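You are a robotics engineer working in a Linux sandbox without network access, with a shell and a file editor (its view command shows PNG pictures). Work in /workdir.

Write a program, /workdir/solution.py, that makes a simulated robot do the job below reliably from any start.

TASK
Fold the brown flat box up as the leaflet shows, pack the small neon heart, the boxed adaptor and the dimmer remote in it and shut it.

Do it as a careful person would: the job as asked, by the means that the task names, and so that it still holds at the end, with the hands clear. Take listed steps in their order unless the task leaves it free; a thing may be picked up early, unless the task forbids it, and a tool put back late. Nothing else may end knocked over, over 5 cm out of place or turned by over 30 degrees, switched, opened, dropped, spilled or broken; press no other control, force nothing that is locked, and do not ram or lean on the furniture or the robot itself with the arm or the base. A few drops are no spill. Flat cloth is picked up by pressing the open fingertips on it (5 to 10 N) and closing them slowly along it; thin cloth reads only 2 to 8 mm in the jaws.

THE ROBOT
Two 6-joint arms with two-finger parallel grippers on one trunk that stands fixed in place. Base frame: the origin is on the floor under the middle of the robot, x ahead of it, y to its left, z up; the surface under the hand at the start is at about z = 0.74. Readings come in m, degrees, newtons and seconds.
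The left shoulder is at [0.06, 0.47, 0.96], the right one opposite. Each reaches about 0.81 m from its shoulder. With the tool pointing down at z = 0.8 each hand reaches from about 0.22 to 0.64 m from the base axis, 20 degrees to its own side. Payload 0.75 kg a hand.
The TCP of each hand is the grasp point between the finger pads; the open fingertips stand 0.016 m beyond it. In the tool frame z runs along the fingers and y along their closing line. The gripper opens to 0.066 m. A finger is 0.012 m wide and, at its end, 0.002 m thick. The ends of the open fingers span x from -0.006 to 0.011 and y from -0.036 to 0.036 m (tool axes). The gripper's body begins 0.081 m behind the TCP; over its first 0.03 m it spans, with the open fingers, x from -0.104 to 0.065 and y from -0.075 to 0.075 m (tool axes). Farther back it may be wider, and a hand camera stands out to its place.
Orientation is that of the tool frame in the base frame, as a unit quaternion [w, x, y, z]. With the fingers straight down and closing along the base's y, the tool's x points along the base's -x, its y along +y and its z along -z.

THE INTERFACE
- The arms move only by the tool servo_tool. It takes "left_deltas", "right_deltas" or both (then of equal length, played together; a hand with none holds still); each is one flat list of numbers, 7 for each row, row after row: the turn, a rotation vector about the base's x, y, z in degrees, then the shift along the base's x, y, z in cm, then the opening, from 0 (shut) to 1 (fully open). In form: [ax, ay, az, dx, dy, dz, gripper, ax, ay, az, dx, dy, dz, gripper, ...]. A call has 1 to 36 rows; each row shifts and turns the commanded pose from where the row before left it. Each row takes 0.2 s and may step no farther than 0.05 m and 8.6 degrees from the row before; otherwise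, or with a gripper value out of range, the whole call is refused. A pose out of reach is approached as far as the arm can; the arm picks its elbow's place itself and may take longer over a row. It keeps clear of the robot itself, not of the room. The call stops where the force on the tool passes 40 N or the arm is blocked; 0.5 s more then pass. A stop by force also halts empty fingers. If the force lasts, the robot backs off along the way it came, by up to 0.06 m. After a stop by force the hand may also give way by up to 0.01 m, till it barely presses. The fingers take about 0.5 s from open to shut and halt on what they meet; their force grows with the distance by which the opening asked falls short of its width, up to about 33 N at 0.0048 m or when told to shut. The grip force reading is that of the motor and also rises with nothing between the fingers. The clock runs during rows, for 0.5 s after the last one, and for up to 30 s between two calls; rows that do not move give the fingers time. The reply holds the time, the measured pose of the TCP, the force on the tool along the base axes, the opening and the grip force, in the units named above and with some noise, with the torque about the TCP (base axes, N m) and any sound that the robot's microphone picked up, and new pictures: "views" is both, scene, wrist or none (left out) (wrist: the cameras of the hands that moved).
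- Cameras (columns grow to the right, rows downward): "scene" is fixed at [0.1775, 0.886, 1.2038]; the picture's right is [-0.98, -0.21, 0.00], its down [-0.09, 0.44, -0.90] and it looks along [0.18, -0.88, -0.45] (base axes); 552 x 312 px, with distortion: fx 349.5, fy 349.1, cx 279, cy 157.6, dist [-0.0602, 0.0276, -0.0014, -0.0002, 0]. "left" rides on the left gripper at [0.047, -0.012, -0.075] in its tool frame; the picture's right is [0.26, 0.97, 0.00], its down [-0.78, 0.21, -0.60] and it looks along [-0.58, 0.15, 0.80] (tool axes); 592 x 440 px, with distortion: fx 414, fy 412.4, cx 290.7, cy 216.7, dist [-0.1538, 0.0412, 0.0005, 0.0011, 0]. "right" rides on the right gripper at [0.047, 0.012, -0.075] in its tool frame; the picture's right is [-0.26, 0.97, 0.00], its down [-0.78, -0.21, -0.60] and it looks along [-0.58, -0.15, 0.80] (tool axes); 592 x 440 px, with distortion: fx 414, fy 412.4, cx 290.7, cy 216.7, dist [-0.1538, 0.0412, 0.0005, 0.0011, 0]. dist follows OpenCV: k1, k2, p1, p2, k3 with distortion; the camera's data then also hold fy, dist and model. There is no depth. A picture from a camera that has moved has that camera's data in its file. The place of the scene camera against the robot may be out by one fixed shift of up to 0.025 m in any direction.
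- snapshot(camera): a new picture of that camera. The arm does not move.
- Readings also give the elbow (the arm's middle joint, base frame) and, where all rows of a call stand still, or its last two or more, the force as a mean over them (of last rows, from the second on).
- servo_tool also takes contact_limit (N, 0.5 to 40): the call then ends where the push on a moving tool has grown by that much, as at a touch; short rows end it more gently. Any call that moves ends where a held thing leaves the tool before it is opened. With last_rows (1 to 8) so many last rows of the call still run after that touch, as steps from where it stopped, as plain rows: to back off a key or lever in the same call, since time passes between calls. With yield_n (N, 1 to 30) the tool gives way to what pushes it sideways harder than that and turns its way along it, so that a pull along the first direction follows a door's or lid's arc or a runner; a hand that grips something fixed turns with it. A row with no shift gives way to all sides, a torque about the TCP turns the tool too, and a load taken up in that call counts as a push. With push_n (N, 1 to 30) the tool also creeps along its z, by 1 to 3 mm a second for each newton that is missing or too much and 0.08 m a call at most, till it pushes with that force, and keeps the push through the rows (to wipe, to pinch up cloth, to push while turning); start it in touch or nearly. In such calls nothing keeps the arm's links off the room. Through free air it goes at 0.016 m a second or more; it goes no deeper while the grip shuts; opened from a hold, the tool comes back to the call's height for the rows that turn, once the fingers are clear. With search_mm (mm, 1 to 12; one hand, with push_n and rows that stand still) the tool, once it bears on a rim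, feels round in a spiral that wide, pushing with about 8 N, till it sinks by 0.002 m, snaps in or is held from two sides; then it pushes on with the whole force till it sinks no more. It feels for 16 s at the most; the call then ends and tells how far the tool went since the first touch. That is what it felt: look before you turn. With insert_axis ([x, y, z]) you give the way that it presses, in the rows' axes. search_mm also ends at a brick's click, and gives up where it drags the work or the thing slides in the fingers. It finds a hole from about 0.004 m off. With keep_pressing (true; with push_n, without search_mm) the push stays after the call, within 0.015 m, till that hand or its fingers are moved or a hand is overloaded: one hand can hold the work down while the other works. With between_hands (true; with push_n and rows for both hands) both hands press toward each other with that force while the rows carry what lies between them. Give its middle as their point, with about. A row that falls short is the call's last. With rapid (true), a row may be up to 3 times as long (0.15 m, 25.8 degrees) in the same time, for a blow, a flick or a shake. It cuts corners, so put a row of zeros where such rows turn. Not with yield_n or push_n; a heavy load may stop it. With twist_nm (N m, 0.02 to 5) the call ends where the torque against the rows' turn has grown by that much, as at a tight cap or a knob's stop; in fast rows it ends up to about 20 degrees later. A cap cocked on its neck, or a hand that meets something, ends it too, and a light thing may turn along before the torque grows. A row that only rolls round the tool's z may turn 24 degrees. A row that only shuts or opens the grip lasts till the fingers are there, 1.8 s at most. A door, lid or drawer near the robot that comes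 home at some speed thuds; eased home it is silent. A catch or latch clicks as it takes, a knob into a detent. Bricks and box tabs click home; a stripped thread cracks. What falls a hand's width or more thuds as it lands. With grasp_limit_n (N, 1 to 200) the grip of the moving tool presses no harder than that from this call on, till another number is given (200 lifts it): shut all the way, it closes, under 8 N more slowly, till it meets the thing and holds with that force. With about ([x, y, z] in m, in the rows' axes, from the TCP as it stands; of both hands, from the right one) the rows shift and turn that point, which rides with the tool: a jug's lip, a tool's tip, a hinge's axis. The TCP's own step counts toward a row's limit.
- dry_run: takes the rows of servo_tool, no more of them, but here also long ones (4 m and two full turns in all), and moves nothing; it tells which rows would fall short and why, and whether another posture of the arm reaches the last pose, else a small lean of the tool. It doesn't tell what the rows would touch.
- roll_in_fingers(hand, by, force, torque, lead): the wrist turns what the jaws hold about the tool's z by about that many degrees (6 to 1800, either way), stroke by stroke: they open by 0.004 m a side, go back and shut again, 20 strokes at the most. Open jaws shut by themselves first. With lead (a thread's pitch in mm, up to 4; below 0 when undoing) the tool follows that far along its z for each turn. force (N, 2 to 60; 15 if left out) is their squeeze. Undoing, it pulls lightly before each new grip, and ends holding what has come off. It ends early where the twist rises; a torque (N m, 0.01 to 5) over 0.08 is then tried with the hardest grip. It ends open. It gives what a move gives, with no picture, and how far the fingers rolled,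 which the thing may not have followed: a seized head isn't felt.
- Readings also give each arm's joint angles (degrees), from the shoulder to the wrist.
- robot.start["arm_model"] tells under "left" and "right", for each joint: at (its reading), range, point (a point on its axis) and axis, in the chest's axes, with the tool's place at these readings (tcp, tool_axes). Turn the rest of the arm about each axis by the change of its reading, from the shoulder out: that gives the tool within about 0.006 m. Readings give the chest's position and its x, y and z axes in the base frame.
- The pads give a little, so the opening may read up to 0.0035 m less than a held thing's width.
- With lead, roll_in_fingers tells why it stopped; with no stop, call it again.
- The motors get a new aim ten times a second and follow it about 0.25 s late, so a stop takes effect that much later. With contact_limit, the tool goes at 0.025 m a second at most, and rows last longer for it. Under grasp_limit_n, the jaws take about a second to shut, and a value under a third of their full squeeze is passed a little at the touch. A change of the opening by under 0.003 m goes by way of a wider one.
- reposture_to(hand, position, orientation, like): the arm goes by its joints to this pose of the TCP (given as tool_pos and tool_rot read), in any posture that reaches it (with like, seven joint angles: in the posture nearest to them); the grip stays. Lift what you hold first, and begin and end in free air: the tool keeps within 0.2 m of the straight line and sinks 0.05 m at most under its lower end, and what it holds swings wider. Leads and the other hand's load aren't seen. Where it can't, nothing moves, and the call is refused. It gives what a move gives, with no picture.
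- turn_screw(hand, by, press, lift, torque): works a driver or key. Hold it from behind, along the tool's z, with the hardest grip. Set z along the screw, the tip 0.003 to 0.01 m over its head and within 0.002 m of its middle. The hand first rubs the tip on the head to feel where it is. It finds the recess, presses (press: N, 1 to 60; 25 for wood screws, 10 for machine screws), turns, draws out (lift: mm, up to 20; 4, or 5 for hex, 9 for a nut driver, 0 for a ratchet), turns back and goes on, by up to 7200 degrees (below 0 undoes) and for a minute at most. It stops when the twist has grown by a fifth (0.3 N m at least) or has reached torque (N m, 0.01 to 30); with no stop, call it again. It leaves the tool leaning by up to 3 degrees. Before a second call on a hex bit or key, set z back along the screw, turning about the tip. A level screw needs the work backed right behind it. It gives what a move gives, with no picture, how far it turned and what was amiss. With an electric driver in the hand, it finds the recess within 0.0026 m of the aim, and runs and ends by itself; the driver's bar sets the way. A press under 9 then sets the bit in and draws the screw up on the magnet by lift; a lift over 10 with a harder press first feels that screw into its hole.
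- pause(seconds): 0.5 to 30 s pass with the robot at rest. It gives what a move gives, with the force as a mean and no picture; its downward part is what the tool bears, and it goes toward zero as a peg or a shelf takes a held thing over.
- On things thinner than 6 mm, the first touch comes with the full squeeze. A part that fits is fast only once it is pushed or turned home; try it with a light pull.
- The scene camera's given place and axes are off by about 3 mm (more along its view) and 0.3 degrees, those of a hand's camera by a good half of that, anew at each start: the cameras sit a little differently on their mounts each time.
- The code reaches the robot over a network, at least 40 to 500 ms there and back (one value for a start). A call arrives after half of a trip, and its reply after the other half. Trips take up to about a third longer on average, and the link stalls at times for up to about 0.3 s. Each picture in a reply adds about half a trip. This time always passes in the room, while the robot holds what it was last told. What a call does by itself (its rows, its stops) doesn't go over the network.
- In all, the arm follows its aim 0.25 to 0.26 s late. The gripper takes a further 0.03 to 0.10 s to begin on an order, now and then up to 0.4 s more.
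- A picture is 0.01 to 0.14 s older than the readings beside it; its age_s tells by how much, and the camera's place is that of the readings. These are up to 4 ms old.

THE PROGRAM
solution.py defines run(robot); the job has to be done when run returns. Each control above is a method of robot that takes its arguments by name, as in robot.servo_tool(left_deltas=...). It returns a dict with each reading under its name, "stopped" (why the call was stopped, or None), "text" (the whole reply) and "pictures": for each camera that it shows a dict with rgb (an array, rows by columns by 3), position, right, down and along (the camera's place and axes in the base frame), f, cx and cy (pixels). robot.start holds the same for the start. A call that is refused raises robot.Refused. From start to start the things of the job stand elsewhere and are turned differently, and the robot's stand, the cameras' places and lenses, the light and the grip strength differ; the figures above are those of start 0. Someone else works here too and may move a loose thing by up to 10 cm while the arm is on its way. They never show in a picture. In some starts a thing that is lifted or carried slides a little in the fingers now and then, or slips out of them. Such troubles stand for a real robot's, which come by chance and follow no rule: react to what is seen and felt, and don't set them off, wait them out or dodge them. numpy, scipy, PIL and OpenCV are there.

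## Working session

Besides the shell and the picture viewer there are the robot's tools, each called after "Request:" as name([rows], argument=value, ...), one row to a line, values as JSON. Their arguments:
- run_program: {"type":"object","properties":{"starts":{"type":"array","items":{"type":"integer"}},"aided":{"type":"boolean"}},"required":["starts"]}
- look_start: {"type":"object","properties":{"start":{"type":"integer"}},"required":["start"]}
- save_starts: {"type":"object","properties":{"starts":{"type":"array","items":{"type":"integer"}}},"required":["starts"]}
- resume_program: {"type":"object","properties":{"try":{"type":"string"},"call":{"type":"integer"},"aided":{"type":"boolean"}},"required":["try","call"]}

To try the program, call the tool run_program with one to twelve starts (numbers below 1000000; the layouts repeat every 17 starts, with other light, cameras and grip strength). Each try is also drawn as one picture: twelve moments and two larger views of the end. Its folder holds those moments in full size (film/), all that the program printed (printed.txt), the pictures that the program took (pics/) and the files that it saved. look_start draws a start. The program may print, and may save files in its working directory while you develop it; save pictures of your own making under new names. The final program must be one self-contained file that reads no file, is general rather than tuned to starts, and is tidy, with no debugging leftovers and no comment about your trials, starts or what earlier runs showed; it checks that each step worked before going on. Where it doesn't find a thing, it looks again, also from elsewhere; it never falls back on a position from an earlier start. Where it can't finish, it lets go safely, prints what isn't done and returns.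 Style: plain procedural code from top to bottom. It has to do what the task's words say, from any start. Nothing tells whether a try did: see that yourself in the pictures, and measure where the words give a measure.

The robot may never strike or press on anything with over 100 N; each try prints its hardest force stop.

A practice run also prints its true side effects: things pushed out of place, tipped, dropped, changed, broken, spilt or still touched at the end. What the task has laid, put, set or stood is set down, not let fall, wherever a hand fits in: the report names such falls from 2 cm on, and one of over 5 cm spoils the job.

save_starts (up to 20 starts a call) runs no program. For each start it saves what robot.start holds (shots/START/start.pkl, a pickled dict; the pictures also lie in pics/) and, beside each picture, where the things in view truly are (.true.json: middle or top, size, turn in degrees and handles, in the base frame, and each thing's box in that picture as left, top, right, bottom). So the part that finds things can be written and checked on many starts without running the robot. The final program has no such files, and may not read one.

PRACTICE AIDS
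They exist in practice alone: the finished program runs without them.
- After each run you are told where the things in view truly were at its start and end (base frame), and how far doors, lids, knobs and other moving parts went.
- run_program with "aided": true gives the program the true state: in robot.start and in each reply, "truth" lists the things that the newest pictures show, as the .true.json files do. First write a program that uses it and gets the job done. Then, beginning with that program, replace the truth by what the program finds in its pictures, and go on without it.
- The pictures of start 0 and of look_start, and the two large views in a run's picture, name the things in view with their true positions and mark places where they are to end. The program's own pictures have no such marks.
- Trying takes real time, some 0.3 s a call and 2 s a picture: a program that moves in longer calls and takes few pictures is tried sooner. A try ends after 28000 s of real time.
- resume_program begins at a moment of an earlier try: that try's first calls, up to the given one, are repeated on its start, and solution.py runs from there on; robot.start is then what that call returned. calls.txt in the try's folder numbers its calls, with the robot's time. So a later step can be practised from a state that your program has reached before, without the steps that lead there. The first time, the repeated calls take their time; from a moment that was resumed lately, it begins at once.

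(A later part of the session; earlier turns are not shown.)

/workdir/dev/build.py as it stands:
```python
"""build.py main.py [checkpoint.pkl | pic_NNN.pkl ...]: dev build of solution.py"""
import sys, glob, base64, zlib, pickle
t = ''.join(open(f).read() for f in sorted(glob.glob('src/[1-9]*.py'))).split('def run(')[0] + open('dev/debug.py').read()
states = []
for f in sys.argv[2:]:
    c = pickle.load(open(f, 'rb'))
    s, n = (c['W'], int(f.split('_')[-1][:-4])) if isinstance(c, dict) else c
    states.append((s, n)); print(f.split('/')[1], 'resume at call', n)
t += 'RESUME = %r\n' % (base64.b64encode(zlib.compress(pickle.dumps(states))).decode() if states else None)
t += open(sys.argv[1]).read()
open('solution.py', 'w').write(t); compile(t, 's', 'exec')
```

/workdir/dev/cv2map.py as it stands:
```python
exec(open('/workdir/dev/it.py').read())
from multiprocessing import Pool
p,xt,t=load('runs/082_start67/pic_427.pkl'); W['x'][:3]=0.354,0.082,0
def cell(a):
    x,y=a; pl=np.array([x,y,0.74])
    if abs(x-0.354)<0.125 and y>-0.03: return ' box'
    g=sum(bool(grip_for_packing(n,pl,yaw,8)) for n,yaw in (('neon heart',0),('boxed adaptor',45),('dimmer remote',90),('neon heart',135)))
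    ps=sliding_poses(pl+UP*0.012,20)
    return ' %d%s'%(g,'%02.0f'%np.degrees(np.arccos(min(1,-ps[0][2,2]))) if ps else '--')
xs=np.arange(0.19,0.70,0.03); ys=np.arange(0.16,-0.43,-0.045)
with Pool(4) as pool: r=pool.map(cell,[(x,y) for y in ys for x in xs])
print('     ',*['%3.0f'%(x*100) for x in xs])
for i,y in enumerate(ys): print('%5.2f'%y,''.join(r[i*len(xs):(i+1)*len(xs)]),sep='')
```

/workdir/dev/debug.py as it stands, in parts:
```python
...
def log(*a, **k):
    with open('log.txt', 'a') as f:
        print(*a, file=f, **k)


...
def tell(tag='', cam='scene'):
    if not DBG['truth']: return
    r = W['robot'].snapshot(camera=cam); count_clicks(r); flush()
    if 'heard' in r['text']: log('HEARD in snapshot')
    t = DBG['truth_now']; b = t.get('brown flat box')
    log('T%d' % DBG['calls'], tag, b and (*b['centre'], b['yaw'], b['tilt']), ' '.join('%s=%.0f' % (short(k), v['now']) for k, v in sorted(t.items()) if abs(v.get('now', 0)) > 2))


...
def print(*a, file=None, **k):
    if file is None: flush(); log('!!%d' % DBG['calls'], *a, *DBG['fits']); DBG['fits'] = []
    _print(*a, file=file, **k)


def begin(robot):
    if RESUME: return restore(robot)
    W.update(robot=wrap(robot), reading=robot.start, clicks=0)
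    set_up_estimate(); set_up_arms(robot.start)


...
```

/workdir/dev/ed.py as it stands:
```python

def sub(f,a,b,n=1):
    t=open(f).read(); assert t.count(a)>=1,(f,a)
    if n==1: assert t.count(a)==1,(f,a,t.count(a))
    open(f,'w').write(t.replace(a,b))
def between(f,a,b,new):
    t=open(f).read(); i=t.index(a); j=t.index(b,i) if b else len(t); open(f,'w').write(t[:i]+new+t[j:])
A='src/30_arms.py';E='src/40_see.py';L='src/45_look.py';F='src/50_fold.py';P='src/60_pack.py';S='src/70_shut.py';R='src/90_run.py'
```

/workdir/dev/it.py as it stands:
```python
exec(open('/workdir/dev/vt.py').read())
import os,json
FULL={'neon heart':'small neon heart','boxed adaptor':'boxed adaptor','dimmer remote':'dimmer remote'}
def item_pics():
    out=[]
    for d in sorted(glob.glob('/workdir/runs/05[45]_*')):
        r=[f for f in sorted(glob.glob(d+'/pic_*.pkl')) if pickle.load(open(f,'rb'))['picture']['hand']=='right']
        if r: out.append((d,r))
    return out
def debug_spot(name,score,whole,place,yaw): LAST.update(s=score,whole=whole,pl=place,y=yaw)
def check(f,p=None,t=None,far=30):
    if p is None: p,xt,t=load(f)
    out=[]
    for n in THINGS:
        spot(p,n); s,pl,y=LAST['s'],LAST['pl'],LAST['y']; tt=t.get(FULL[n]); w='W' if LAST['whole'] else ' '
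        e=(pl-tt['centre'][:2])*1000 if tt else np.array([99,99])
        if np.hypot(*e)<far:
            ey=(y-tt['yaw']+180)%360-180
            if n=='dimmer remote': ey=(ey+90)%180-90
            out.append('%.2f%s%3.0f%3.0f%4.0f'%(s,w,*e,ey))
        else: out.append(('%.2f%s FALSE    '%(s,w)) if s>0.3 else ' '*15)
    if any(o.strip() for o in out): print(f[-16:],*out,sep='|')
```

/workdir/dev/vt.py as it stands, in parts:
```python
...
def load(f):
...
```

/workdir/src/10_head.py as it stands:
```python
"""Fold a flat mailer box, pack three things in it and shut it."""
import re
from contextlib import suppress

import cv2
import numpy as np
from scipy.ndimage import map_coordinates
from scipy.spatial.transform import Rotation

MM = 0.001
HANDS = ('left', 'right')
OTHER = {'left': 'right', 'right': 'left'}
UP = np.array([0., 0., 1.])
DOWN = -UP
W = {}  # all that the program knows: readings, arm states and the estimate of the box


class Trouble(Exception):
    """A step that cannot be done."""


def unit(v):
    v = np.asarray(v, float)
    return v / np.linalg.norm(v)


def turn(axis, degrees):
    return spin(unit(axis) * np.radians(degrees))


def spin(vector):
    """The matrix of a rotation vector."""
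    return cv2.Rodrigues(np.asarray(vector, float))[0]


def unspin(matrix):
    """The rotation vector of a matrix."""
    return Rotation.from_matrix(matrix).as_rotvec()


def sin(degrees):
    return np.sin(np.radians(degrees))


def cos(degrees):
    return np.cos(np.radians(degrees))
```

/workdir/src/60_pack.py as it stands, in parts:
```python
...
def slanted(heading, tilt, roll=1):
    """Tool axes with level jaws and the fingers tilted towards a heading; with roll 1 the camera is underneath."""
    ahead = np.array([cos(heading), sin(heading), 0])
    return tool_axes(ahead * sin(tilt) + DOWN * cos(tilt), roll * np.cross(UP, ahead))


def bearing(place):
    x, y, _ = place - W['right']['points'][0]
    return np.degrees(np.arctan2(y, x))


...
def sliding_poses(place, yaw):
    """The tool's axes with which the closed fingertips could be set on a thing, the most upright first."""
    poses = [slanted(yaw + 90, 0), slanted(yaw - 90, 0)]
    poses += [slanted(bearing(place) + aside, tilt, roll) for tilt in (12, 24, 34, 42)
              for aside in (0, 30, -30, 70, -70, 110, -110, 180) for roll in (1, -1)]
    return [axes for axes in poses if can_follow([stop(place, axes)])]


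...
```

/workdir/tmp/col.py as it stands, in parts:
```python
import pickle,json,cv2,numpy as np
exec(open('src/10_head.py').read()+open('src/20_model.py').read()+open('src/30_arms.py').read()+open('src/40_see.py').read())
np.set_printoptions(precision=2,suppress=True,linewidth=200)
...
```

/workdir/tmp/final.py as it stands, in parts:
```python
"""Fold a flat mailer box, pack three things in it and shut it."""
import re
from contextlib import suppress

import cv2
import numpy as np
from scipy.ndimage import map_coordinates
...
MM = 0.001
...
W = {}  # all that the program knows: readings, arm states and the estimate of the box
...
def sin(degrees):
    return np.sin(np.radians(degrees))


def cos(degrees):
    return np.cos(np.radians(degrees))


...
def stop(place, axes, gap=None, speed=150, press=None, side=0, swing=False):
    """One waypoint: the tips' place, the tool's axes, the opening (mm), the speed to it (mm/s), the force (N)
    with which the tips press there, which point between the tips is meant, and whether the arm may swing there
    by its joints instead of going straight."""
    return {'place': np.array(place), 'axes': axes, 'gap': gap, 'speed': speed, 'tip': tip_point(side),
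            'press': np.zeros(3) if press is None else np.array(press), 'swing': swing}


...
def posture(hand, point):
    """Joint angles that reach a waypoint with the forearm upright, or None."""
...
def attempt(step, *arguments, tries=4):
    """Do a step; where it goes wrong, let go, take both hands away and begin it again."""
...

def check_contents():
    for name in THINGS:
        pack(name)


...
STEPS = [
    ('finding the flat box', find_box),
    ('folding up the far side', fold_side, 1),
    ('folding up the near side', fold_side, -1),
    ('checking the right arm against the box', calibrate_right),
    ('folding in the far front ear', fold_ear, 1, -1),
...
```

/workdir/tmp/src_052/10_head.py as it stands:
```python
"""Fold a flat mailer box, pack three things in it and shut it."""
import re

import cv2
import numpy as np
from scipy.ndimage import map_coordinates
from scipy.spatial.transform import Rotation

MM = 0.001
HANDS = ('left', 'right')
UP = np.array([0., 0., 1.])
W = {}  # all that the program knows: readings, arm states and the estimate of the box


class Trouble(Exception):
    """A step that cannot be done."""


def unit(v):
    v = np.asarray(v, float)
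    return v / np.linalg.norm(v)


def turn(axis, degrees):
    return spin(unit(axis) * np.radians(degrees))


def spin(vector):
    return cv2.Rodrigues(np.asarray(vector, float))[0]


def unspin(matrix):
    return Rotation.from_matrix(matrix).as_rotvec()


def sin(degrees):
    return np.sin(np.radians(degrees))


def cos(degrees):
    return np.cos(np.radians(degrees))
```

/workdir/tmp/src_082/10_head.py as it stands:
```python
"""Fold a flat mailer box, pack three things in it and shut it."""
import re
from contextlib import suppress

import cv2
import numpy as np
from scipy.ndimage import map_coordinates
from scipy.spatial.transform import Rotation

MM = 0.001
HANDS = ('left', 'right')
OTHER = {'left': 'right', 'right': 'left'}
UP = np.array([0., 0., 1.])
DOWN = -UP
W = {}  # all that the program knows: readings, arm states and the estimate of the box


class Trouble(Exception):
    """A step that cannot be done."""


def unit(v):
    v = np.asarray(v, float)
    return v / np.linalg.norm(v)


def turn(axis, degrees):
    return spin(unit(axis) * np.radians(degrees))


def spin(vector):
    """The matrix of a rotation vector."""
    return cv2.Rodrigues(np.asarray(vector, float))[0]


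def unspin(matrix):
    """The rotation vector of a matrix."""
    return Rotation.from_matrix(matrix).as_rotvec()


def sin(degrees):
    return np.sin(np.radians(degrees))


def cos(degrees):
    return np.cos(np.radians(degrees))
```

```bash
cd /workdir; cat > tmp/t.py <<'E'
exec(open('/workdir/dev/it.py').read())
p,xt,t=load('runs/082_start56/pic_372.pkl')
for pl in ([0.538,0.046,0.75],[0.576,0.004,0.764]):
    pl=np.array(pl); d=np.array([cos(bearing(pl)),sin(bearing(pl)),0])
    for tilt in (34,42,48):
        out=[]
        for e in range(-20,50,10):
            q=posture('right',stop(pl+d*e*MM,slanted(bearing(pl),tilt)))
            out.append('%3.0f'%np.degrees(q[2]) if q is not None else '  -')
        print(pl,tilt,*out)
E
python3 tmp/t.py; grep -h "slide" runs/07[358]_*/log.txt runs/082_*/log.txt | cut -c1-60 | sort | uniq -c | sort -k5 | head -20; grep -A12 "== 15" runs/082_start62/log.txt | cut -c1-100
```

```text
[0.5 0.  0.8] 34  53  47  40   -   -   -   -
[0.5 0.  0.8] 42  64  59  54  49  42   -   -
[0.5 0.  0.8] 48  70  66  61  57  52  46   -
[0.6 0.  0.8] 34  54  49  42  34   -   -   -
[0.6 0.  0.8] 42  65  61  56  51  45  38   -
[0.6 0.  0.8] 48  71  67  63  59  54  48  42
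      1     slide [-28.3  28.3   0. ] 24 [  8.1 -10.9  17.4]
      1     slide [-38.6  10.4   0. ] 24 [ 5.4  0.9 18.8]
      1     slide [-28.3  28.3   0. ] 34 [ 8.2 -1.8 13.7]
      1     slide [-40.   0.   0.] 12 [ 1.6 -0.5  9.1]
      1     slide [-60.   0.   0.] 12 [ 2.   1.3 10.8]
      1     slide [-60.   0.   0.] 12 [-1.3  1.4  9.5]
      1     slide [-40.   0.   0.] 24 [ 5.5  1.6 11.4]
      1     slide [-60.   0.   0.] 24 [-0.2 -0.3 12.4]
      1     slide [-40.   0.   0.] 34 [ 3.2  1.1 25.6]
      1     slide [-40.   0.   0.] 34 [-2.7  0.7 24.1]
      1     slide [ -60.  -103.9    0. ] 34 [ 1.   1.3 12.9]
      1     slide [10.4 38.6  0. ] 34 [ 8.3 -1.  13.5]
      1     slide [40.  0.  0.] 0 [ 0.1 -0.8 14.9]
      1     slide [40.  0.  0.] 0 [-0.7 -0.6 14.8]
      1     slide [40.  0.  0.] 24 [-0.4 -1.2 10.5]
      1     slide [  8.6 -16.2   0. ] 34 [ 13.2 -19.6   9. ]
      1     slide [ 11.9 -16.8   0. ] 34 [ 13.1 -17.2  10.9]
== 15 405 t874 >> packing the boxed adaptor
L407 t876 (0.350 0.084 -0) r173:0.99
S411 daptor 0.78W (0.577 0.006 60)
S423 daptor 0.74W (0.576 0.003 60)
    slide [-40.   0.   0.] 34 [-2.7  0.7 24.1]
L434 t917 (0.351 0.086 0) r176:0.99
S438 daptor 0.76W (0.537 0.001 59)
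S440 daptor 0.76W (0.538 -0.003 59)
    jaws 45.1 jaws 45.1 down [2.6 1.  8.6] 45.1
L452 t948 (0.353 0.088 1) r181:0.99
S452 daptor 0.78W (0.395 0.092 90)
== 16 452 t948 >> packing the dimmer remote
L454 t950 (0.354 0.086 1) r178:0.98
```

```bash
cd /workdir; python3 - <<'E'
import sys; sys.path.insert(0,'dev')
from ed import *
sub(P,"for tilt in (12, 24, 34, 42)\n","for tilt in (12, 24, 34, 42, 48)\n")
E
cat > dev/x4.py <<'E'
def run(robot):
    begin(robot)
    n = W['step']
    text, step, *arguments = STEPS[n]
    log('>>', text)
    attempt(step, *arguments, tries=1); tell('done')
E
python3 dev/build.py dev/x4.py runs/082_start67/ck_16.pkl runs/082_start56/ck_14.pkl
```

```text
082_start67 resume at call 423
082_start56 resume at call 365
```

Request:
resume_program(try="082_start67", call=423, aided=true)

```text
start 67: the program ran to its end; ended at 882 s after 40 calls; force stops 0; side effects: none; picture: runs/083_start67/film.png
truly, at the start (base frame, m): brown flat box middle [0.352, 0.135, 0.741], turned -5.0 degrees; small neon heart middle [0.608, -0.166, 0.749], turned 160.0 degrees; brown flat box inside top [0.353, 0.136, 0.743], turned -5.0 degrees; boxed adaptor middle [0.422, -0.121, 0.752], turned 12.0 degrees; dimmer remote middle [0.319, -0.109, 0.748], turned -68.0 degrees; brown flat box left side middle [0.23, 0.146, 0.741], turned to 0.0 degrees (shut 90.0, open 0.0); brown flat box back wall middle [0.362, 0.243, 0.741], turned to -0.0 degrees (shut 90.0, open 0.0); brown flat box left back ear middle [0.24, 0.253, 0.741], turned to 0.0 degrees (shut 90.0, open 0.0); brown flat box front wall middle [0.343, 0.027, 0.741], turned to -0.0 degrees (shut 90.0, open 0.0); brown flat box left front ear middle [0.22, 0.039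, 0.741], turned to -0.0 degrees (shut 90.0, open 0.0); brown flat box wall top middle [0.34, -0.003, 0.741], turned to -0.0 degrees (shut 90.0, open 0.0); brown flat box right side middle [0.475, 0.124, 0.741], turned to 0.0 degrees (shut 90.0, open 0.0); brown flat box right back ear middle [0.485, 0.231, 0.741], turned to 0.0 degrees (shut 90.0, open 0.0); brown flat box inner wall middle [0.337, -0.032, 0.741], turned to -0.0 degrees (shut 90.0, open 0.0); brown flat box lid middle [0.371, 0.345, 0.741], turned to 0.0 degrees (shut 90.0, open 0.0); brown flat box right front ear middle [0.465, 0.016, 0.741], turned to -0.0 degrees (shut 90.0, open 0.0)
truly, at the end (base frame, m): brown flat box middle [0.355, 0.086, 0.741], turned 0.0 degrees; small neon heart middle [0.324, 0.123, 0.752], turned -90.0 degrees; brown flat box inside top [0.355, 0.087, 0.743], turned 0.0 degrees; boxed adaptor middle [0.391, 0.087, 0.755], turned 89.0 degrees; dimmer remote middle [0.317, 0.057, 0.751], turned -180.0 degrees; brown flat box lid flap middle [0.356, 0.329, 0.891], turned to 50.4 degrees (shut 90.0, open 0.0); brown flat box wall top middle [0.355, 0.007, 0.794], turned to 90.7 degrees (shut 90.0, open 0.0); brown flat box front wall middle [0.355, 0.004, 0.768], turned to 89.5 degrees (shut 90.0, open 0.0); brown flat box inner wall middle [0.355, 0.011, 0.768], turned to 88.6 degrees (shut 90.0, open 0.0); brown flat box left side middle [0.259, 0.086, 0.768], turned to 89.2 degrees (shut 90.0, open 0.0); brown flat box right side middle [0.452, 0.086, 0.768], turned to 89.2 degrees (shut 90.0, open 0.0); brown flat box lid middle [0.356, 0.269, 0.822], turned to -0.6 degrees (shut 90.0, open 0.0); brown flat box left lid wing middle [0.262, 0.259, 0.84], turned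 to 86.9 degrees (shut 90.0, open 0.0); brown flat box left back ear middle [0.288, 0.165, 0.768], turned to 87.9 degrees (shut 90.0, open 0.0); brown flat box right lid wing middle [0.448, 0.259, 0.84], turned to 89.1 degrees (shut 90.0, open 0.0); brown flat box right back ear middle [0.423, 0.166, 0.768], turned to 86.3 degrees (shut 90.0, open 0.0)
truly, parts that move: brown flat box left side turns from 90 (shut) to 0 (open) degrees: 0 at the start, 0 to 142.6 on the way, 89.2 at the end; brown flat box back wall turns from 90 (shut) to 0 (open) degrees: -0 at the start, -1.7 to 90.5 on the way, 38.8 at the end; brown flat box left back ear turns from 90 (shut) to 0 (open) degrees: 0 at the start, -13.8 to 149.2 on the way, 87.9 at the end; brown flat box front wall turns from 90 (shut) to 0 (open) degrees: -0 at the start, -3 to 90.6 on the way, 89.5 at the end; brown flat box left front ear turns from 90 (shut) to 0 (open) degrees: -0 at the start, -13.6 to 149.3 on the way, 89.6 at the end; brown flat box wall top turns from 90 (shut) to 0 (open) degrees: -0 at the start, -0.1 to 98.7 on the way, 90.7 at the end; brown flat box right side turns from 90 (shut) to 0 (open) degrees: 0 at the start, 0 to 140.6 on the way, 89.2 at the end; brown flat box right back ear turns from 90 (shut) to 0 (open) degrees: 0 at the start, -9.5 to 146.7 on the way, 86.3 at the end
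```

Request:
resume_program(try="082_start56", call=365, aided=true)

```text
start 56: the program ran to its end; ended at 832 s after 39 calls; force stops 0; side effects: none; picture: runs/084_start56/film.png
truly, at the start (base frame, m): brown flat box middle [0.328, 0.222, 0.741], turned -36.0 degrees; small neon heart middle [0.538, 0.046, 0.749], turned 112.0 degrees; brown flat box inside top [0.329, 0.223, 0.743], turned -36.0 degrees; boxed adaptor middle [0.353, -0.083, 0.752], turned -92.0 degrees; dimmer remote middle [0.247, -0.056, 0.748], turned -119.0 degrees; brown flat box right front ear middle [0.365, 0.062, 0.741], turned to -0.0 degrees (shut 90.0, open 0.0); brown flat box back wall middle [0.392, 0.309, 0.741], turned to -0.0 degrees (shut 90.0, open 0.0); brown flat box right back ear middle [0.491, 0.236, 0.741], turned to 0.0 degrees (shut 90.0, open 0.0); brown flat box lid middle [0.453, 0.392, 0.741], turned to 0.0 degrees (shut 90.0, open 0.0); brown flat box inner wall middle [0.23, 0.086, 0.741], turned to -0.0 degrees (shut 90.0, open 0.0); brown flat box right lid wing middle [0.545, 0.329, 0.741], turned to 0.0 degrees (shut 90.0, open 0.0); brown flat box wall top middle [0.247, 0.11, 0.741], turned to -0.0 degrees (shut 90.0, open 0.0); brown flat box right side middle [0.428, 0.149, 0.741], turned to 0.0 degrees (shut 90.0, open 0.0); brown flat box front wall middle [0.265, 0.134, 0.741], turned to -0.0 degrees (shut 90.0, open 0.0); brown flat box left back ear middle [0.292, 0.381, 0.741], turned to 0.0 degrees (shut 90.0, open 0.0); slotted deck middle [0.425, -0.3, 0.773], turned -90.0 degrees
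truly, at the end (base frame, m): brown flat box middle [0.344, 0.082, 0.741], turned -1.0 degrees; small neon heart middle [0.313, 0.12, 0.752], turned 88.0 degrees; brown flat box inside top [0.344, 0.084, 0.743], turned -1.0 degrees; boxed adaptor middle [0.353, -0.083, 0.752], turned -92.0 degrees; dimmer remote middle [0.247, -0.056, 0.748], turned -119.0 degrees; brown flat box lid flap middle [0.347, 0.318, 0.899], turned to 50.7 degrees (shut 90.0, open 0.0); brown flat box wall top middle [0.343, 0.003, 0.794], turned to 92.0 degrees (shut 90.0, open 0.0); brown flat box front wall middle [0.343, 0.0, 0.768], turned to 89.5 degrees (shut 90.0, open 0.0); brown flat box inner wall middle [0.343, 0.007, 0.768], turned to 87.3 degrees (shut 90.0, open 0.0); brown flat box left side middle [0.247, 0.083, 0.768], turned to 89.4 degrees (shut 90.0, open 0.0); brown flat box right side middle [0.441, 0.08, 0.768], turned to 89.4 degrees (shut 90.0, open 0.0); brown flat box lid middle [0.347, 0.261, 0.826], turned to 1.5 degrees (shut 90.0, open 0.0); brown flat box left lid wing middle [0.254, 0.252, 0.844], turned to 88.9 degrees (shut 90.0, open 0.0); brown flat box left back ear middle [0.278, 0.162, 0.768], turned to 87.6 degrees (shut 90.0, open 0.0); brown flat box right lid wing middle [0.439, 0.249, 0.844], turned to 89.8 degrees (shut 90.0, open 0.0); brown flat box right back ear middle [0.413, 0.16, 0.768], turned to 87.7 degrees (shut 90.0, open 0.0)
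truly, parts that move: brown flat box right front ear turns from 90 (shut) to 0 (open) degrees: -0 at the start, -10.7 to 148.7 on the way, 89.6 at the end; brown flat box back wall turns from 90 (shut) to 0 (open) degrees: -0 at the start, -1.7 to 90.5 on the way, 40.1 at the end; brown flat box right back ear turns from 90 (shut) to 0 (open) degrees: 0 at the start, -10.9 to 148.7 on the way, 87.7 at the end; brown flat box lid turns from 90 (shut) to 0 (open) degrees: 0 at the start, -3.8 to 16.4 on the way, 1.5 at the end; brown flat box inner wall turns from 90 (shut) to 0 (open) degrees: -0 at the start, -0 to 110 on the way, 87.3 at the end; brown flat box right lid wing turns from 90 (shut) to 0 (open) degrees: 0 at the start, -0.3 to 151.3 on the way, 89.8 at the end; brown flat box wall top turns from 90 (shut) to 0 (open) degrees: -0 at the start, -0.2 to 97.8 on the way, 92 at the end; brown flat box right side turns from 90 (shut) to 0 (open) degrees: 0 at the start, 0 to 141.3 on the way, 89.4 at the end
```

```bash
cd /workdir; dev/lg 083 . 30 170; dev/lg 084 . 30 170
```

```text
--- runs/083_start67
>> packing the dimmer remote
L425 t827 (0.354 0.087 -1) e(-2 -1 0) r173:0.99
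S427 remote 0.73W (0.233 -0.082 291) e(-7 3 0)
S439 remote 0.82W (0.237 -0.085 291) e(-3 0 0)
    slide [40.  0.  0.] [-0.1  0.1 -1. ] [ 2.1  3.4 16.1]
L447 t854 (0.354 0.087 -1) e(-2 -1 0) r169:0.99
S449 remote 0.71W (0.272 -0.079 291) e(-7 3 0)
S451 remote 0.81W (0.276 -0.081 290) e(-3 0 -1)
    jaws 32.9 jaws 32.9 down [-1.2  0.6  4.1] 32.9
L462 t881 (0.354 0.085 -0) e(-1 -1 -0) r170:0.98
S462 remote 0.86W (0.315 0.057 180) e(-2 0 0)
T463 done (0.355, 0.086, 0.741, 0.0, 0) be-=88 flap=50 front=90 fre-=90 inner=89 side+=89 side-=89 top=91 wing+=89 wing-=87
--- runs/084_start56
>> packing the neon heart
L368 t745 (0.352 0.083 -1) e(8 1 0) r177:0.99
S372  heart 0.74W (0.546 0.046 112) e(6 2 2)
    slide [ -70.  -121.2    0. ] [ 0.2  0.7 -0.7] [ 1.5  1.3 11.7]
L390 t809 (0.351 0.083 -0) e(7 1 1) r177:0.99
S392  heart 0.72W (0.469 -0.070 114) e(8 -1 1)
S394  heart 0.77W (0.467 -0.068 114) e(6 1 1)
    jaws 57.2 jaws 57.2 down [ 1.2 -1.   4.5] 57.2
L403 t831 (0.352 0.083 -0) e(8 1 1) r169:0.99
S403  heart 0.82W (0.320 0.124 90) e(7 4 2)
T404 done (0.344, 0.082, 0.741, -1.0, 0) be-=88 flap=51 front=90 fre-=90 inner=87 side+=89 side-=89 top=92 wing+=90 wing-=89
```

```bash
cd /workdir; python3 - <<'E'
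import sys; sys.path.insert(0,'dev')
from ed import *
sub('src/10_head.py','"""Fold a flat mailer box, pack three things in it and shut it."""','''"""Fold a flat mailer box, pack three things in it and shut it.

The box is modelled as hinged panels. Fitting that model's outline to the hand cameras' pictures gives the box's
place, its creases' angles and the errors of the arms' readings. Every step looks first, moves in the box's own
frame, and is checked by sight, by the jaws' opening or by sound; one that fails is begun again.
"""''')
sub(P,'''def check_contents():
''','''def check_contents():
    """Make sure that every thing still lies where the lid leaves room for it."""
''')
E
python3 dev/final.py; cp solution.py tmp/final_085.py; cp -r src tmp/src_085; grep -n "open(\|pickle\|import " solution.py; grep -n "#" solution.py | grep -v "^[0-9]*:# ---" | cut -c1-150; tail -22 solution.py
```

```text
long lines []
1794 lines
7:import re
8:from contextlib import suppress
10:import cv2
11:import numpy as np
12:from scipy.ndimage import map_coordinates
13:from scipy.spatial.transform import Rotation
20:W = {}  # all that the program knows: readings, arm states and the estimate of the box
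55:# Box frame: origin on the table under the middle of the floor panel, v towards the lid, u across.
56:# Each panel: parent, a point on its crease, the crease's axis and the flat outline (mm).
112:# Layout of the estimate: box x, y, yaw, table height; for each hand its joints' zero errors
113:# and its camera's mounting error; the creases' angles; the play of the arm in one picture.
181:TIP = np.array([0.005, 0., 0.0175])  # middle between the fingers' ends, in the tool frame
182:LEAST = np.radians([-180, -180, 22, -180, -180, -180])  # the elbow is kept from stretching fully
183:SAG = np.radians([0., -0.3, 1.0, 0., -0.45, 0.])  # how far the joints rest from their aim
184:STICK = np.radians([0.22, 0.8, 0.55, 0.1, 0.25, 0.35])  # how far they trail it through friction
185:STIFFNESS = np.degrees([1.5, 2.9, 2.3, 0.8, 2.2, 0.25])  # N m per radian
447:# The open fingers in the left camera's picture, in focal lengths from its middle.
863:# Card springs back to about 0.6 of the angle at which it was held, so each crease is bent well past its goal.
896:    # Tipping straight away from the shoulder would line the wrist up with the forearm, so the hand leans aside.
1326:# Each thing: its length, width and height (mm), the height that the fingertips aim for beside it, the height
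1327:# and hue (degrees) of the pattern on its top, and the place and heading that it is to have in the box.
1410:                (0.26, -0.42, 90), (0.5, -0.42, 60), (0.26, -0.12, 0), (0.32, -0.42, 120)]  # x, y and heading
1412:HAND_CORNERS = np.array([(65, 0, -98), (-104, 0, -98), (0, 75, -98), (0, -75, -98)]) * MM  # from the fingers' ends
1413:PLATFORM = (0.187, 0.86)  # the hand has to keep ahead of the robot's platform, or above it
1607:                # From a pose that leans far the camera sees the thing too slantwise to measure it.
    ('folding the flap', fold_flap),
    *[('packing the ' + name, pack, name) for name in THINGS],
    ('checking the contents', check_contents),
    ('shutting the box', shut_box)]


def run(robot):
    W.update(robot=robot, reading=robot.start, clicks=0)
    set_up_estimate()
    set_up_arms(robot.start)
    done = 0
    try:
        for _, step, *arguments in STEPS:
            attempt(step, *arguments)
            done += 1
        print('The box is folded, packed and shut.')
    except Exception as trouble:
        print(f'Stopped, because {trouble}. Not done:', ', '.join(step[0] for step in STEPS[done:]))
    try:
        clear_hands()
    except (Trouble, robot.Refused) as trouble:
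        print('Not done: taking the hands clear, because', trouble)
```

Request:
run_program(starts=[100,101,102,103,104,105,106,107,108,109,110,111], aided=false)

```text
start 100: the program ran to its end; ended at 937 s after 472 calls; force stops 0; side effects: none; picture: runs/085_start100/film.png
truly, at the start (base frame, m): brown flat box middle [0.35, 0.262, 0.741], turned -14.0 degrees; small neon heart middle [0.524, -0.05, 0.749], turned 124.0 degrees; brown flat box inside top [0.351, 0.263, 0.743], turned -14.0 degrees; boxed adaptor middle [0.392, -0.11, 0.752], turned -176.0 degrees; dimmer remote middle [0.316, -0.011, 0.748], turned -84.0 degrees; brown flat box front wall middle [0.325, 0.156, 0.741], turned to -0.0 degrees (shut 90.0, open 0.0); brown flat box wall top middle [0.318, 0.127, 0.741], turned to -0.0 degrees (shut 90.0, open 0.0); brown flat box right side middle [0.47, 0.232, 0.741], turned to 0.0 degrees (shut 90.0, open 0.0); brown flat box inner wall middle [0.311, 0.099, 0.741], turned to -0.0 degrees (shut 90.0, open 0.0); brown flat box left side middle [0.231, 0.291, 0.741], turned to 0.0 degrees (shut 90.0, open 0.0); brown flat box right front ear middle [0.444, 0.128, 0.741], turned to -0.0 degrees (shut 90.0, open 0.0); brown flat box back wall middle [0.376, 0.367, 0.741], turned to -0.0 degrees (shut 90.0, open 0.0); brown flat box left front ear middle [0.205, 0.186, 0.741], turned to -0.0 degrees (shut 90.0, open 0.0); brown flat box right back ear middle [0.495, 0.337, 0.741], turned to 0.0 degrees (shut 90.0, open 0.0); brown flat box left back ear middle [0.256, 0.395, 0.741], turned to 0.0 degrees (shut 90.0, open 0.0); leaflet middle [0.662, 0.246, 0.873], turned -81.0 degrees
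truly, at the end (base frame, m): brown flat box middle [0.351, 0.059, 0.741], turned 2.0 degrees; small neon heart middle [0.324, 0.098, 0.752], turned 91.0 degrees; boxed adaptor middle [0.392, 0.064, 0.755], turned -89.0 degrees; slotted deck middle [0.425, -0.3, 0.773], turned -90.0 degrees; pink light bar middle [0.29, -0.305, 0.749], turned -90.0 degrees; deck rest middle [0.425, -0.3, 0.75], turned -90.0 degrees; brown flat box wall top middle [0.353, -0.019, 0.794], turned to 91.3 degrees (shut 90.0, open 0.0); brown flat box front wall middle [0.353, -0.022, 0.768], turned to 89.5 degrees (shut 90.0, open 0.0); brown flat box inner wall middle [0.353, -0.015, 0.768], turned to 87.9 degrees (shut 90.0, open 0.0); brown flat box lid flap middle [0.353, -0.011, 0.771], turned to 86.8 degrees (shut 90.0, open 0.0); brown flat box right front ear middle [0.421, -0.017, 0.768], turned to 89.6 degrees (shut 90.0, open 0.0); brown flat box back wall middle [0.349, 0.142, 0.768], turned to 87.6 degrees (shut 90.0, open 0.0); brown flat box left back ear middle [0.282, 0.136, 0.768], turned to 89.5 degrees (shut 90.0, open 0.0); brown flat box right back ear middle [0.416, 0.14, 0.768], turned to 89.5 degrees (shut 90.0, open 0.0); brown flat box lid middle [0.351, 0.066, 0.794], turned to 92.9 degrees (shut 90.0, open 0.0); brown flat box left lid wing middle [0.258, 0.061, 0.773], turned to 88.0 degrees (shut 90.0, open 0.0)
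truly, parts that move: brown flat box front wall turns from 90 (shut) to 0 (open) degrees: -0 at the start, -1.4 to 91.4 on the way, 89.5 at the end; brown flat box wall top turns from 90 (shut) to 0 (open) degrees: -0 at the start, -0.2 to 97.3 on the way, 91.3 at the end; brown flat box right side turns from 90 (shut) to 0 (open) degrees: 0 at the start, 0 to 140.1 on the way, 89.4 at the end; brown flat box inner wall turns from 90 (shut) to 0 (open) degrees: -0 at the start, -0 to 109.4 on the way, 87.9 at the end; brown flat box left side turns from 90 (shut) to 0 (open) degrees: 0 at the start, 0 to 141.3 on the way, 89.4 at the end; brown flat box right front ear turns from 90 (shut) to 0 (open) degrees: -0 at the start, -8 to 147.9 on the way, 89.6 at the end; brown flat box back wall turns from 90 (shut) to 0 (open) degrees: -0 at the start, -1.7 to 90.5 on the way, 87.6 at the end; brown flat box left front ear turns from 90 (shut) to 0 (open) degrees: -0 at the start, -10.8 to 148.6 on the way, 89.6 at the end
The box is folded, packed and shut.

start 101: the program ran to its end; ended at 949 s after 464 calls; force stops 0; side effects: none; picture: runs/085_start101/film.png
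truly, at the start (base frame, m): brown flat box middle [0.352, 0.135, 0.741], turned -5.0 degrees; small neon heart middle [0.608, -0.166, 0.749], turned 160.0 degrees; brown flat box inside top [0.353, 0.136, 0.743], turned -5.0 degrees; boxed adaptor middle [0.422, -0.121, 0.752], turned 12.0 degrees; dimmer remote middle [0.319, -0.109, 0.748], turned -68.0 degrees; brown flat box inner wall middle [0.337, -0.032, 0.741], turned to -0.0 degrees (shut 90.0, open 0.0); brown flat box wall top middle [0.34, -0.003, 0.741], turned to -0.0 degrees (shut 90.0, open 0.0); brown flat box left side middle [0.23, 0.146, 0.741], turned to 0.0 degrees (shut 90.0, open 0.0); brown flat box front wall middle [0.343, 0.027, 0.741], turned to -0.0 degrees (shut 90.0, open 0.0); brown flat box left front ear middle [0.22, 0.039, 0.741], turned to -0.0 degrees (shut 90.0, open 0.0); brown flat box right front ear middle [0.465, 0.016, 0.741], turned to -0.0 degrees (shut 90.0, open 0.0); brown flat box left back ear middle [0.24, 0.253, 0.741], turned to 0.0 degrees (shut 90.0, open 0.0); brown flat box back wall middle [0.362, 0.243, 0.741], turned to -0.0 degrees (shut 90.0, open 0.0); slotted deck middle [0.515, -0.298, 0.773], turned -102.0 degrees; deck rest middle [0.515, -0.298, 0.75], turned -102.0 degrees; brown flat box right side middle [0.475, 0.124, 0.741], turned to 0.0 degrees (shut 90.0, open 0.0)
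truly, at the end (base frame, m): slotted deck middle [0.512, -0.304, 0.773], turned -105.0 degrees; pink light bar middle [0.29, -0.405, 0.749], turned -90.0 degrees; deck rest middle [0.515, -0.298, 0.75], turned -102.0 degrees; green light bar middle [0.245, -0.405, 0.749], turned -90.0 degrees; brown flat box wall top middle [0.351, 0.002, 0.794], turned to 93.1 degrees (shut 90.0, open 0.0); blue light bar middle [0.2, -0.405, 0.749], turned -90.0 degrees; brown flat box front wall middle [0.351, -0.002, 0.768], turned to 89.5 degrees (shut 90.0, open 0.0); brown flat box inner wall middle [0.351, 0.005, 0.768], turned to 86.1 degrees (shut 90.0, open 0.0); brown flat box back wall middle [0.352, 0.163, 0.768], turned to 87.6 degrees (shut 90.0, open 0.0); brown flat box left back ear middle [0.284, 0.159, 0.768], turned to 89.5 degrees (shut 90.0, open 0.0); brown flat box lid middle [0.351, 0.087, 0.794], turned to 92.8 degrees (shut 90.0, open 0.0); thumb nut middle [0.21, -0.535, 0.747], turned 90.0 degrees; brown flat box left lid wing middle [0.259, 0.084, 0.773], turned to 88.1 degrees (shut 90.0, open 0.0); brown flat box left side middle [0.255, 0.08, 0.768], turned to 89.6 degrees (shut 90.0, open 0.0); brown flat box right lid wing middle [0.444, 0.084, 0.773], turned to 88.3 degrees (shut 90.0, open 0.0); brown flat box right side middle [0.448, 0.08, 0.768], turned to 89.6 degrees (shut 90.0, open 0.0)
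truly, parts that move: brown flat box inner wall turns from 90 (shut) to 0 (open) degrees: -0 at the start, -0 to 105.3 on the way, 86.1 at the end; brown flat box wall top turns from 90 (shut) to 0 (open) degrees: -0 at the start, -0.1 to 98.7 on the way, 93.1 at the end; brown flat box left side turns from 90 (shut) to 0 (open) degrees: 0 at the start, 0 to 142.5 on the way, 89.6 at the end; brown flat box front wall turns from 90 (shut) to 0 (open) degrees: -0 at the start, -2.3 to 90.6 on the way, 89.5 at the end; brown flat box left front ear turns from 90 (shut) to 0 (open) degrees: -0 at the start, -13.4 to 149 on the way, 89.6 at the end; brown flat box right front ear turns from 90 (shut) to 0 (open) degrees: -0 at the start, -11.1 to 148.2 on the way, 89.6 at the end; brown flat box left back ear turns from 90 (shut) to 0 (open) degrees: 0 at the start, -13.6 to 149.5 on the way, 89.5 at the end; brown flat box back wall turns from 90 (shut) to 0 (open) degrees: -0 at the start, -1.7 to 90.5 on the way, 87.6 at the end
Once more, because the lid does not stay shut
The box is folded, packed and shut.

start 102: the program ran to its end; ended at 925 s after 463 calls; force stops 0; side effects: none; picture: runs/085_start102/film.png
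truly, at the start (base frame, m): brown flat box middle [0.301, 0.099, 0.741], turned -6.0 degrees; small neon heart middle [0.487, -0.179, 0.749], turned 52.0 degrees; brown flat box inside top [0.301, 0.1, 0.743], turned -6.0 degrees; boxed adaptor middle [0.354, -0.214, 0.752], turned -86.0 degrees; dimmer remote middle [0.282, -0.181, 0.748], turned -111.0 degrees; brown flat box back wall middle [0.313, 0.206, 0.741], turned to -0.0 degrees (shut 90.0, open 0.0); brown flat box right side middle [0.423, 0.085, 0.741], turned to 0.0 degrees (shut 90.0, open 0.0); brown flat box right back ear middle [0.435, 0.192, 0.741], turned to 0.0 degrees (shut 90.0, open 0.0); brown flat box front wall middle [0.288, -0.009, 0.741], turned to -0.0 degrees (shut 90.0, open 0.0); brown flat box left side middle [0.178, 0.112, 0.741], turned to 0.0 degrees (shut 90.0, open 0.0); brown flat box right front ear middle [0.411, -0.022, 0.741], turned to -0.0 degrees (shut 90.0, open 0.0); brown flat box wall top middle [0.285, -0.039, 0.741], turned to -0.0 degrees (shut 90.0, open 0.0); brown flat box left back ear middle [0.19, 0.219, 0.741], turned to 0.0 degrees (shut 90.0, open 0.0); brown flat box lid middle [0.324, 0.308, 0.741], turned to 0.0 degrees (shut 90.0, open 0.0); slotted deck middle [0.425, -0.4, 0.773], turned -90.0 degrees; brown flat box inner wall middle [0.282, -0.068, 0.741], turned to -0.0 degrees (shut 90.0, open 0.0)
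truly, at the end (base frame, m): brown flat box middle [0.356, 0.066, 0.741], turned 0.0 degrees; small neon heart middle [0.329, 0.102, 0.752], turned 88.0 degrees; boxed adaptor middle [0.397, 0.071, 0.755], turned -91.0 degrees; slotted deck middle [0.425, -0.4, 0.773], turned -90.0 degrees; pink light bar middle [0.29, -0.405, 0.749], turned -90.0 degrees; deck rest middle [0.425, -0.4, 0.75], turned -90.0 degrees; green light bar middle [0.245, -0.405, 0.749], turned -90.0 degrees; brown flat box wall top middle [0.356, -0.013, 0.794], turned to 92.1 degrees (shut 90.0, open 0.0); blue light bar middle [0.2, -0.405, 0.749], turned -90.0 degrees; brown flat box front wall middle [0.356, -0.016, 0.768], turned to 89.5 degrees (shut 90.0, open 0.0); brown flat box lid flap middle [0.356, -0.005, 0.776], turned to 87.7 degrees (shut 90.0, open 0.0); brown flat box inner wall middle [0.356, -0.009, 0.768], turned to 87.8 degrees (shut 90.0, open 0.0); brown flat box right front ear middle [0.423, -0.013, 0.768], turned to 89.6 degrees (shut 90.0, open 0.0); brown flat box back wall middle [0.356, 0.148, 0.768], turned to 87.5 degrees (shut 90.0, open 0.0); brown flat box left back ear middle [0.289, 0.144, 0.768], turned to 89.5 degrees (shut 90.0, open 0.0); brown flat box right back ear middle [0.424, 0.144, 0.768], turned to 89.5 degrees (shut 90.0, open 0.0)
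truly, parts that move: brown flat box back wall turns from 90 (shut) to 0 (open) degrees: -0 at the start, -1.6 to 90.5 on the way, 87.5 at the end; brown flat box right side turns from 90 (shut) to 0 (open) degrees: 0 at the start, 0 to 141.7 on the way, 89.5 at the end; brown flat box right back ear turns from 90 (shut) to 0 (open) degrees: 0 at the start, -11.9 to 150.4 on the way, 89.5 at the end; brown flat box front wall turns from 90 (shut) to 0 (open) degrees: -0 at the start, -1.5 to 91.2 on the way, 89.5 at the end; brown flat box left side turns from 90 (shut) to 0 (open) degrees: 0 at the start, 0 to 143.5 on the way, 89.5 at the end; brown flat box right front ear turns from 90 (shut) to 0 (open) degrees: -0 at the start, -11.7 to 147.1 on the way, 89.6 at the end; brown flat box wall top turns from 90 (shut) to 0 (open) degrees: -0 at the start, -0.2 to 97.6 on the way, 92.1 at the end; brown flat box left back ear turns from 90 (shut) to 0 (open) degrees: 0 at the start, -16.3 to 149.4 on the way, 89.5 at the end
The box is folded, packed and shut.

start 103: the program ran to its end; ended at 1031 s after 505 calls; force stops 0; side effects: none; picture: runs/085_start103/film.png
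truly, at the start (base frame, m): brown flat box middle [0.327, 0.14, 0.741], turned -3.0 degrees; small neon heart middle [0.603, -0.098, 0.749], turned -126.0 degrees; brown flat box inside top [0.327, 0.142, 0.743], turned -3.0 degrees; boxed adaptor middle [0.449, -0.095, 0.752], turned -95.0 degrees; dimmer remote middle [0.349, -0.185, 0.748], turned 143.0 degrees; brown flat box front wall middle [0.321, 0.032, 0.741], turned to -0.0 degrees (shut 90.0, open 0.0); brown flat box back wall middle [0.332, 0.248, 0.741], turned to -0.0 degrees (shut 90.0, open 0.0); brown flat box right side middle [0.45, 0.134, 0.741], turned to 0.0 degrees (shut 90.0, open 0.0); brown flat box left side middle [0.204, 0.147, 0.741], turned to -0.0 degrees (shut 90.0, open 0.0); brown flat box wall top middle [0.319, 0.002, 0.741], turned to -0.0 degrees (shut 90.0, open 0.0); brown flat box right front ear middle [0.444, 0.026, 0.741], turned to -0.0 degrees (shut 90.0, open 0.0); brown flat box inner wall middle [0.318, -0.027, 0.741], turned to -0.0 degrees (shut 90.0, open 0.0); brown flat box left front ear middle [0.198, 0.039, 0.741], turned to -0.0 degrees (shut 90.0, open 0.0); brown flat box right back ear middle [0.455, 0.241, 0.741], turned to 0.0 degrees (shut 90.0, open 0.0); brown flat box left back ear middle [0.209, 0.254, 0.741], turned to 0.0 degrees (shut 90.0, open 0.0); brown flat box lid middle [0.338, 0.351, 0.741], turned to 0.0 degrees (shut 90.0, open 0.0)
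truly, at the end (base frame, m): brown flat box middle [0.341, 0.061, 0.741], turned 0.0 degrees; small neon heart middle [0.312, 0.069, 0.752], turned -79.0 degrees; boxed adaptor middle [0.381, 0.061, 0.755], turned -91.0 degrees; pink light bar middle [0.34, -0.355, 0.749], turned -90.0 degrees; green light bar middle [0.295, -0.355, 0.749], turned -90.0 degrees; blue light bar middle [0.25, -0.355, 0.749], turned -90.0 degrees; slotted deck middle [0.475, -0.35, 0.773], turned -90.0 degrees; deck rest middle [0.475, -0.35, 0.75], turned -90.0 degrees; brown flat box wall top middle [0.34, -0.018, 0.795], turned to 89.3 degrees (shut 90.0, open 0.0); brown flat box lid flap middle [0.34, -0.009, 0.784], turned to 90.5 degrees (shut 90.0, open 0.0); brown flat box inner wall middle [0.34, -0.014, 0.769], turned to 90.0 degrees (shut 90.0, open 0.0); brown flat box right front ear middle [0.408, -0.018, 0.768], turned to 89.6 degrees (shut 90.0, open 0.0); thumb nut middle [0.26, -0.485, 0.747], turned 90.0 degrees; brown flat box back wall middle [0.342, 0.144, 0.768], turned to 87.3 degrees (shut 90.0, open 0.0); brown flat box left back ear middle [0.274, 0.14, 0.768], turned to 89.4 degrees (shut 90.0, open 0.0); brown flat box right back ear middle [0.409, 0.139, 0.768], turned to 89.4 degrees (shut 90.0, open 0.0)
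truly, parts that move: brown flat box front wall turns from 90 (shut) to 0 (open) degrees: -0 at the start, -3.9 to 91.2 on the way, 89.5 at the end; brown flat box back wall turns from 90 (shut) to 0 (open) degrees: -0 at the start, -1.7 to 90.6 on the way, 87.3 at the end; brown flat box right side turns from 90 (shut) to 0 (open) degrees: 0 at the start, 0 to 142.1 on the way, 89.2 at the end; brown flat box left side turns from 90 (shut) to 0 (open) degrees: -0 at the start, -0 to 142.7 on the way, 89.2 at the end; brown flat box wall top turns from 90 (shut) to 0 (open) degrees: -0 at the start, -0.1 to 98.1 on the way, 89.3 at the end; brown flat box right front ear turns from 90 (shut) to 0 (open) degrees: -0 at the start, -12.4 to 148 on the way, 89.6 at the end; brown flat box inner wall turns from 90 (shut) to 0 (open) degrees: -0 at the start, -0 to 109.8 on the way, 90 at the end; brown flat box left front ear turns from 90 (shut) to 0 (open) degrees: -0 at the start, -13.7 to 148.9 on the way, 89.6 at the end
The box is folded, packed and shut.

start 104: the program ran to its end; ended at 1090 s after 448 calls; force stops 0; side effects: none; picture: runs/085_start104/film.png
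truly, at the start (base frame, m): brown flat box middle [0.364, 0.197, 0.741], turned -3.0 degrees; small neon heart middle [0.527, -0.152, 0.749], turned 12.0 degrees; brown flat box inside top [0.364, 0.198, 0.743], turned -3.0 degrees; boxed adaptor middle [0.331, -0.116, 0.752], turned -41.0 degrees; dimmer remote middle [0.365, -0.249, 0.748], turned -12.0 degrees; pink light bar middle [0.34, -0.355, 0.749], turned -90.0 degrees; green light bar middle [0.295, -0.355, 0.749], turned -90.0 degrees; slotted deck middle [0.492, -0.379, 0.773], turned -85.0 degrees; deck rest middle [0.492, -0.379, 0.75], turned -85.0 degrees; blue light bar middle [0.25, -0.355, 0.749], turned -90.0 degrees; brown flat box front wall middle [0.358, 0.089, 0.741], turned to -0.0 degrees (shut 90.0, open 0.0); brown flat box wall top middle [0.356, 0.059, 0.741], turned to -0.0 degrees (shut 90.0, open 0.0); brown flat box inner wall middle [0.354, 0.029, 0.741], turned to -0.0 degrees (shut 90.0, open 0.0); brown flat box left front ear middle [0.235, 0.096, 0.741], turned to -0.0 degrees (shut 90.0, open 0.0); brown flat box left side middle [0.241, 0.204, 0.741], turned to 0.0 degrees (shut 90.0, open 0.0); brown flat box right front ear middle [0.481, 0.083, 0.741], turned to -0.0 degrees (shut 90.0, open 0.0)
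truly, at the end (base frame, m): brown flat box middle [0.349, 0.067, 0.741], turned 0.0 degrees; small neon heart middle [0.321, 0.106, 0.752], turned 90.0 degrees; boxed adaptor middle [0.389, 0.07, 0.755], turned -90.0 degrees; pink light bar middle [0.34, -0.355, 0.749], turned -90.0 degrees; green light bar middle [0.295, -0.355, 0.749], turned -90.0 degrees; blue light bar middle [0.25, -0.355, 0.749], turned -90.0 degrees; slotted deck middle [0.492, -0.379, 0.773], turned -85.0 degrees; brown flat box wall top middle [0.35, -0.011, 0.794], turned to 91.7 degrees (shut 90.0, open 0.0); deck rest middle [0.492, -0.379, 0.75], turned -85.0 degrees; brown flat box front wall middle [0.35, -0.015, 0.768], turned to 89.5 degrees (shut 90.0, open 0.0); brown flat box inner wall middle [0.35, -0.007, 0.768], turned to 87.5 degrees (shut 90.0, open 0.0); brown flat box lid flap middle [0.349, -0.004, 0.766], turned to 86.9 degrees (shut 90.0, open 0.0); brown flat box right front ear middle [0.417, -0.011, 0.768], turned to 89.6 degrees (shut 90.0, open 0.0); brown flat box back wall middle [0.349, 0.149, 0.768], turned to 89.3 degrees (shut 90.0, open 0.0); thumb nut middle [0.26, -0.485, 0.747], turned 90.0 degrees; brown flat box left back ear middle [0.281, 0.145, 0.768], turned to 89.6 degrees (shut 90.0, open 0.0)
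truly, parts that move: brown flat box front wall turns from 90 (shut) to 0 (open) degrees: -0 at the start, -1.7 to 91.3 on the way, 89.5 at the end; brown flat box wall top turns from 90 (shut) to 0 (open) degrees: -0 at the start, -0.1 to 98 on the way, 91.7 at the end; brown flat box inner wall turns from 90 (shut) to 0 (open) degrees: -0 at the start, -0 to 104.5 on the way, 87.5 at the end; brown flat box left front ear turns from 90 (shut) to 0 (open) degrees: -0 at the start, -13.2 to 148.8 on the way, 89.6 at the end; brown flat box left side turns from 90 (shut) to 0 (open) degrees: 0 at the start, 0 to 142.5 on the way, 90.1 at the end; brown flat box right front ear turns from 90 (shut) to 0 (open) degrees: -0 at the start, -10.7 to 147.8 on the way, 89.6 at the end; brown flat box right side turns from 90 (shut) to 0 (open) degrees: 0 at the start, 0 to 141.3 on the way, 89.6 at the end; brown flat box back wall turns from 90 (shut) to 0 (open) degrees: -0 at the start, -1.7 to 90.5 on the way, 89.3 at the end
The box is folded, packed and shut.

start 105: the program ran to its end; ended at 1017 s after 491 calls; force stops 0; side effects: none; picture: runs/085_start105/film.png
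truly, at the start (base frame, m): brown flat box middle [0.364, 0.103, 0.741], turned 31.0 degrees; small neon heart middle [0.592, -0.263, 0.749], turned -46.0 degrees; brown flat box inside top [0.363, 0.105, 0.743], turned 31.0 degrees; boxed adaptor middle [0.431, -0.272, 0.752], turned 109.0 degrees; dimmer remote middle [0.315, -0.225, 0.748], turned -43.0 degrees; brown flat box left side middle [0.258, 0.041, 0.741], turned to 0.0 degrees (shut 90.0, open 0.0); brown flat box back wall middle [0.308, 0.197, 0.741], turned to -0.0 degrees (shut 90.0, open 0.0); brown flat box front wall middle [0.419, 0.01, 0.741], turned to -0.0 degrees (shut 90.0, open 0.0); brown flat box left back ear middle [0.203, 0.133, 0.741], turned to 0.0 degrees (shut 90.0, open 0.0); brown flat box right side middle [0.47, 0.166, 0.741], turned to 0.0 degrees (shut 90.0, open 0.0); brown flat box wall top middle [0.434, -0.015, 0.741], turned to -0.0 degrees (shut 90.0, open 0.0); brown flat box left front ear middle [0.313, -0.052, 0.741], turned to -0.0 degrees (shut 90.0, open 0.0); slotted deck middle [0.475, -0.45, 0.773], turned -90.0 degrees; brown flat box right back ear middle [0.415, 0.259, 0.741], turned to 0.0 degrees (shut 90.0, open 0.0); brown flat box inner wall middle [0.449, -0.041, 0.741], turned to -0.0 degrees (shut 90.0, open 0.0); brown flat box right front ear middle [0.524, 0.074, 0.741], turned to -0.0 degrees (shut 90.0, open 0.0)
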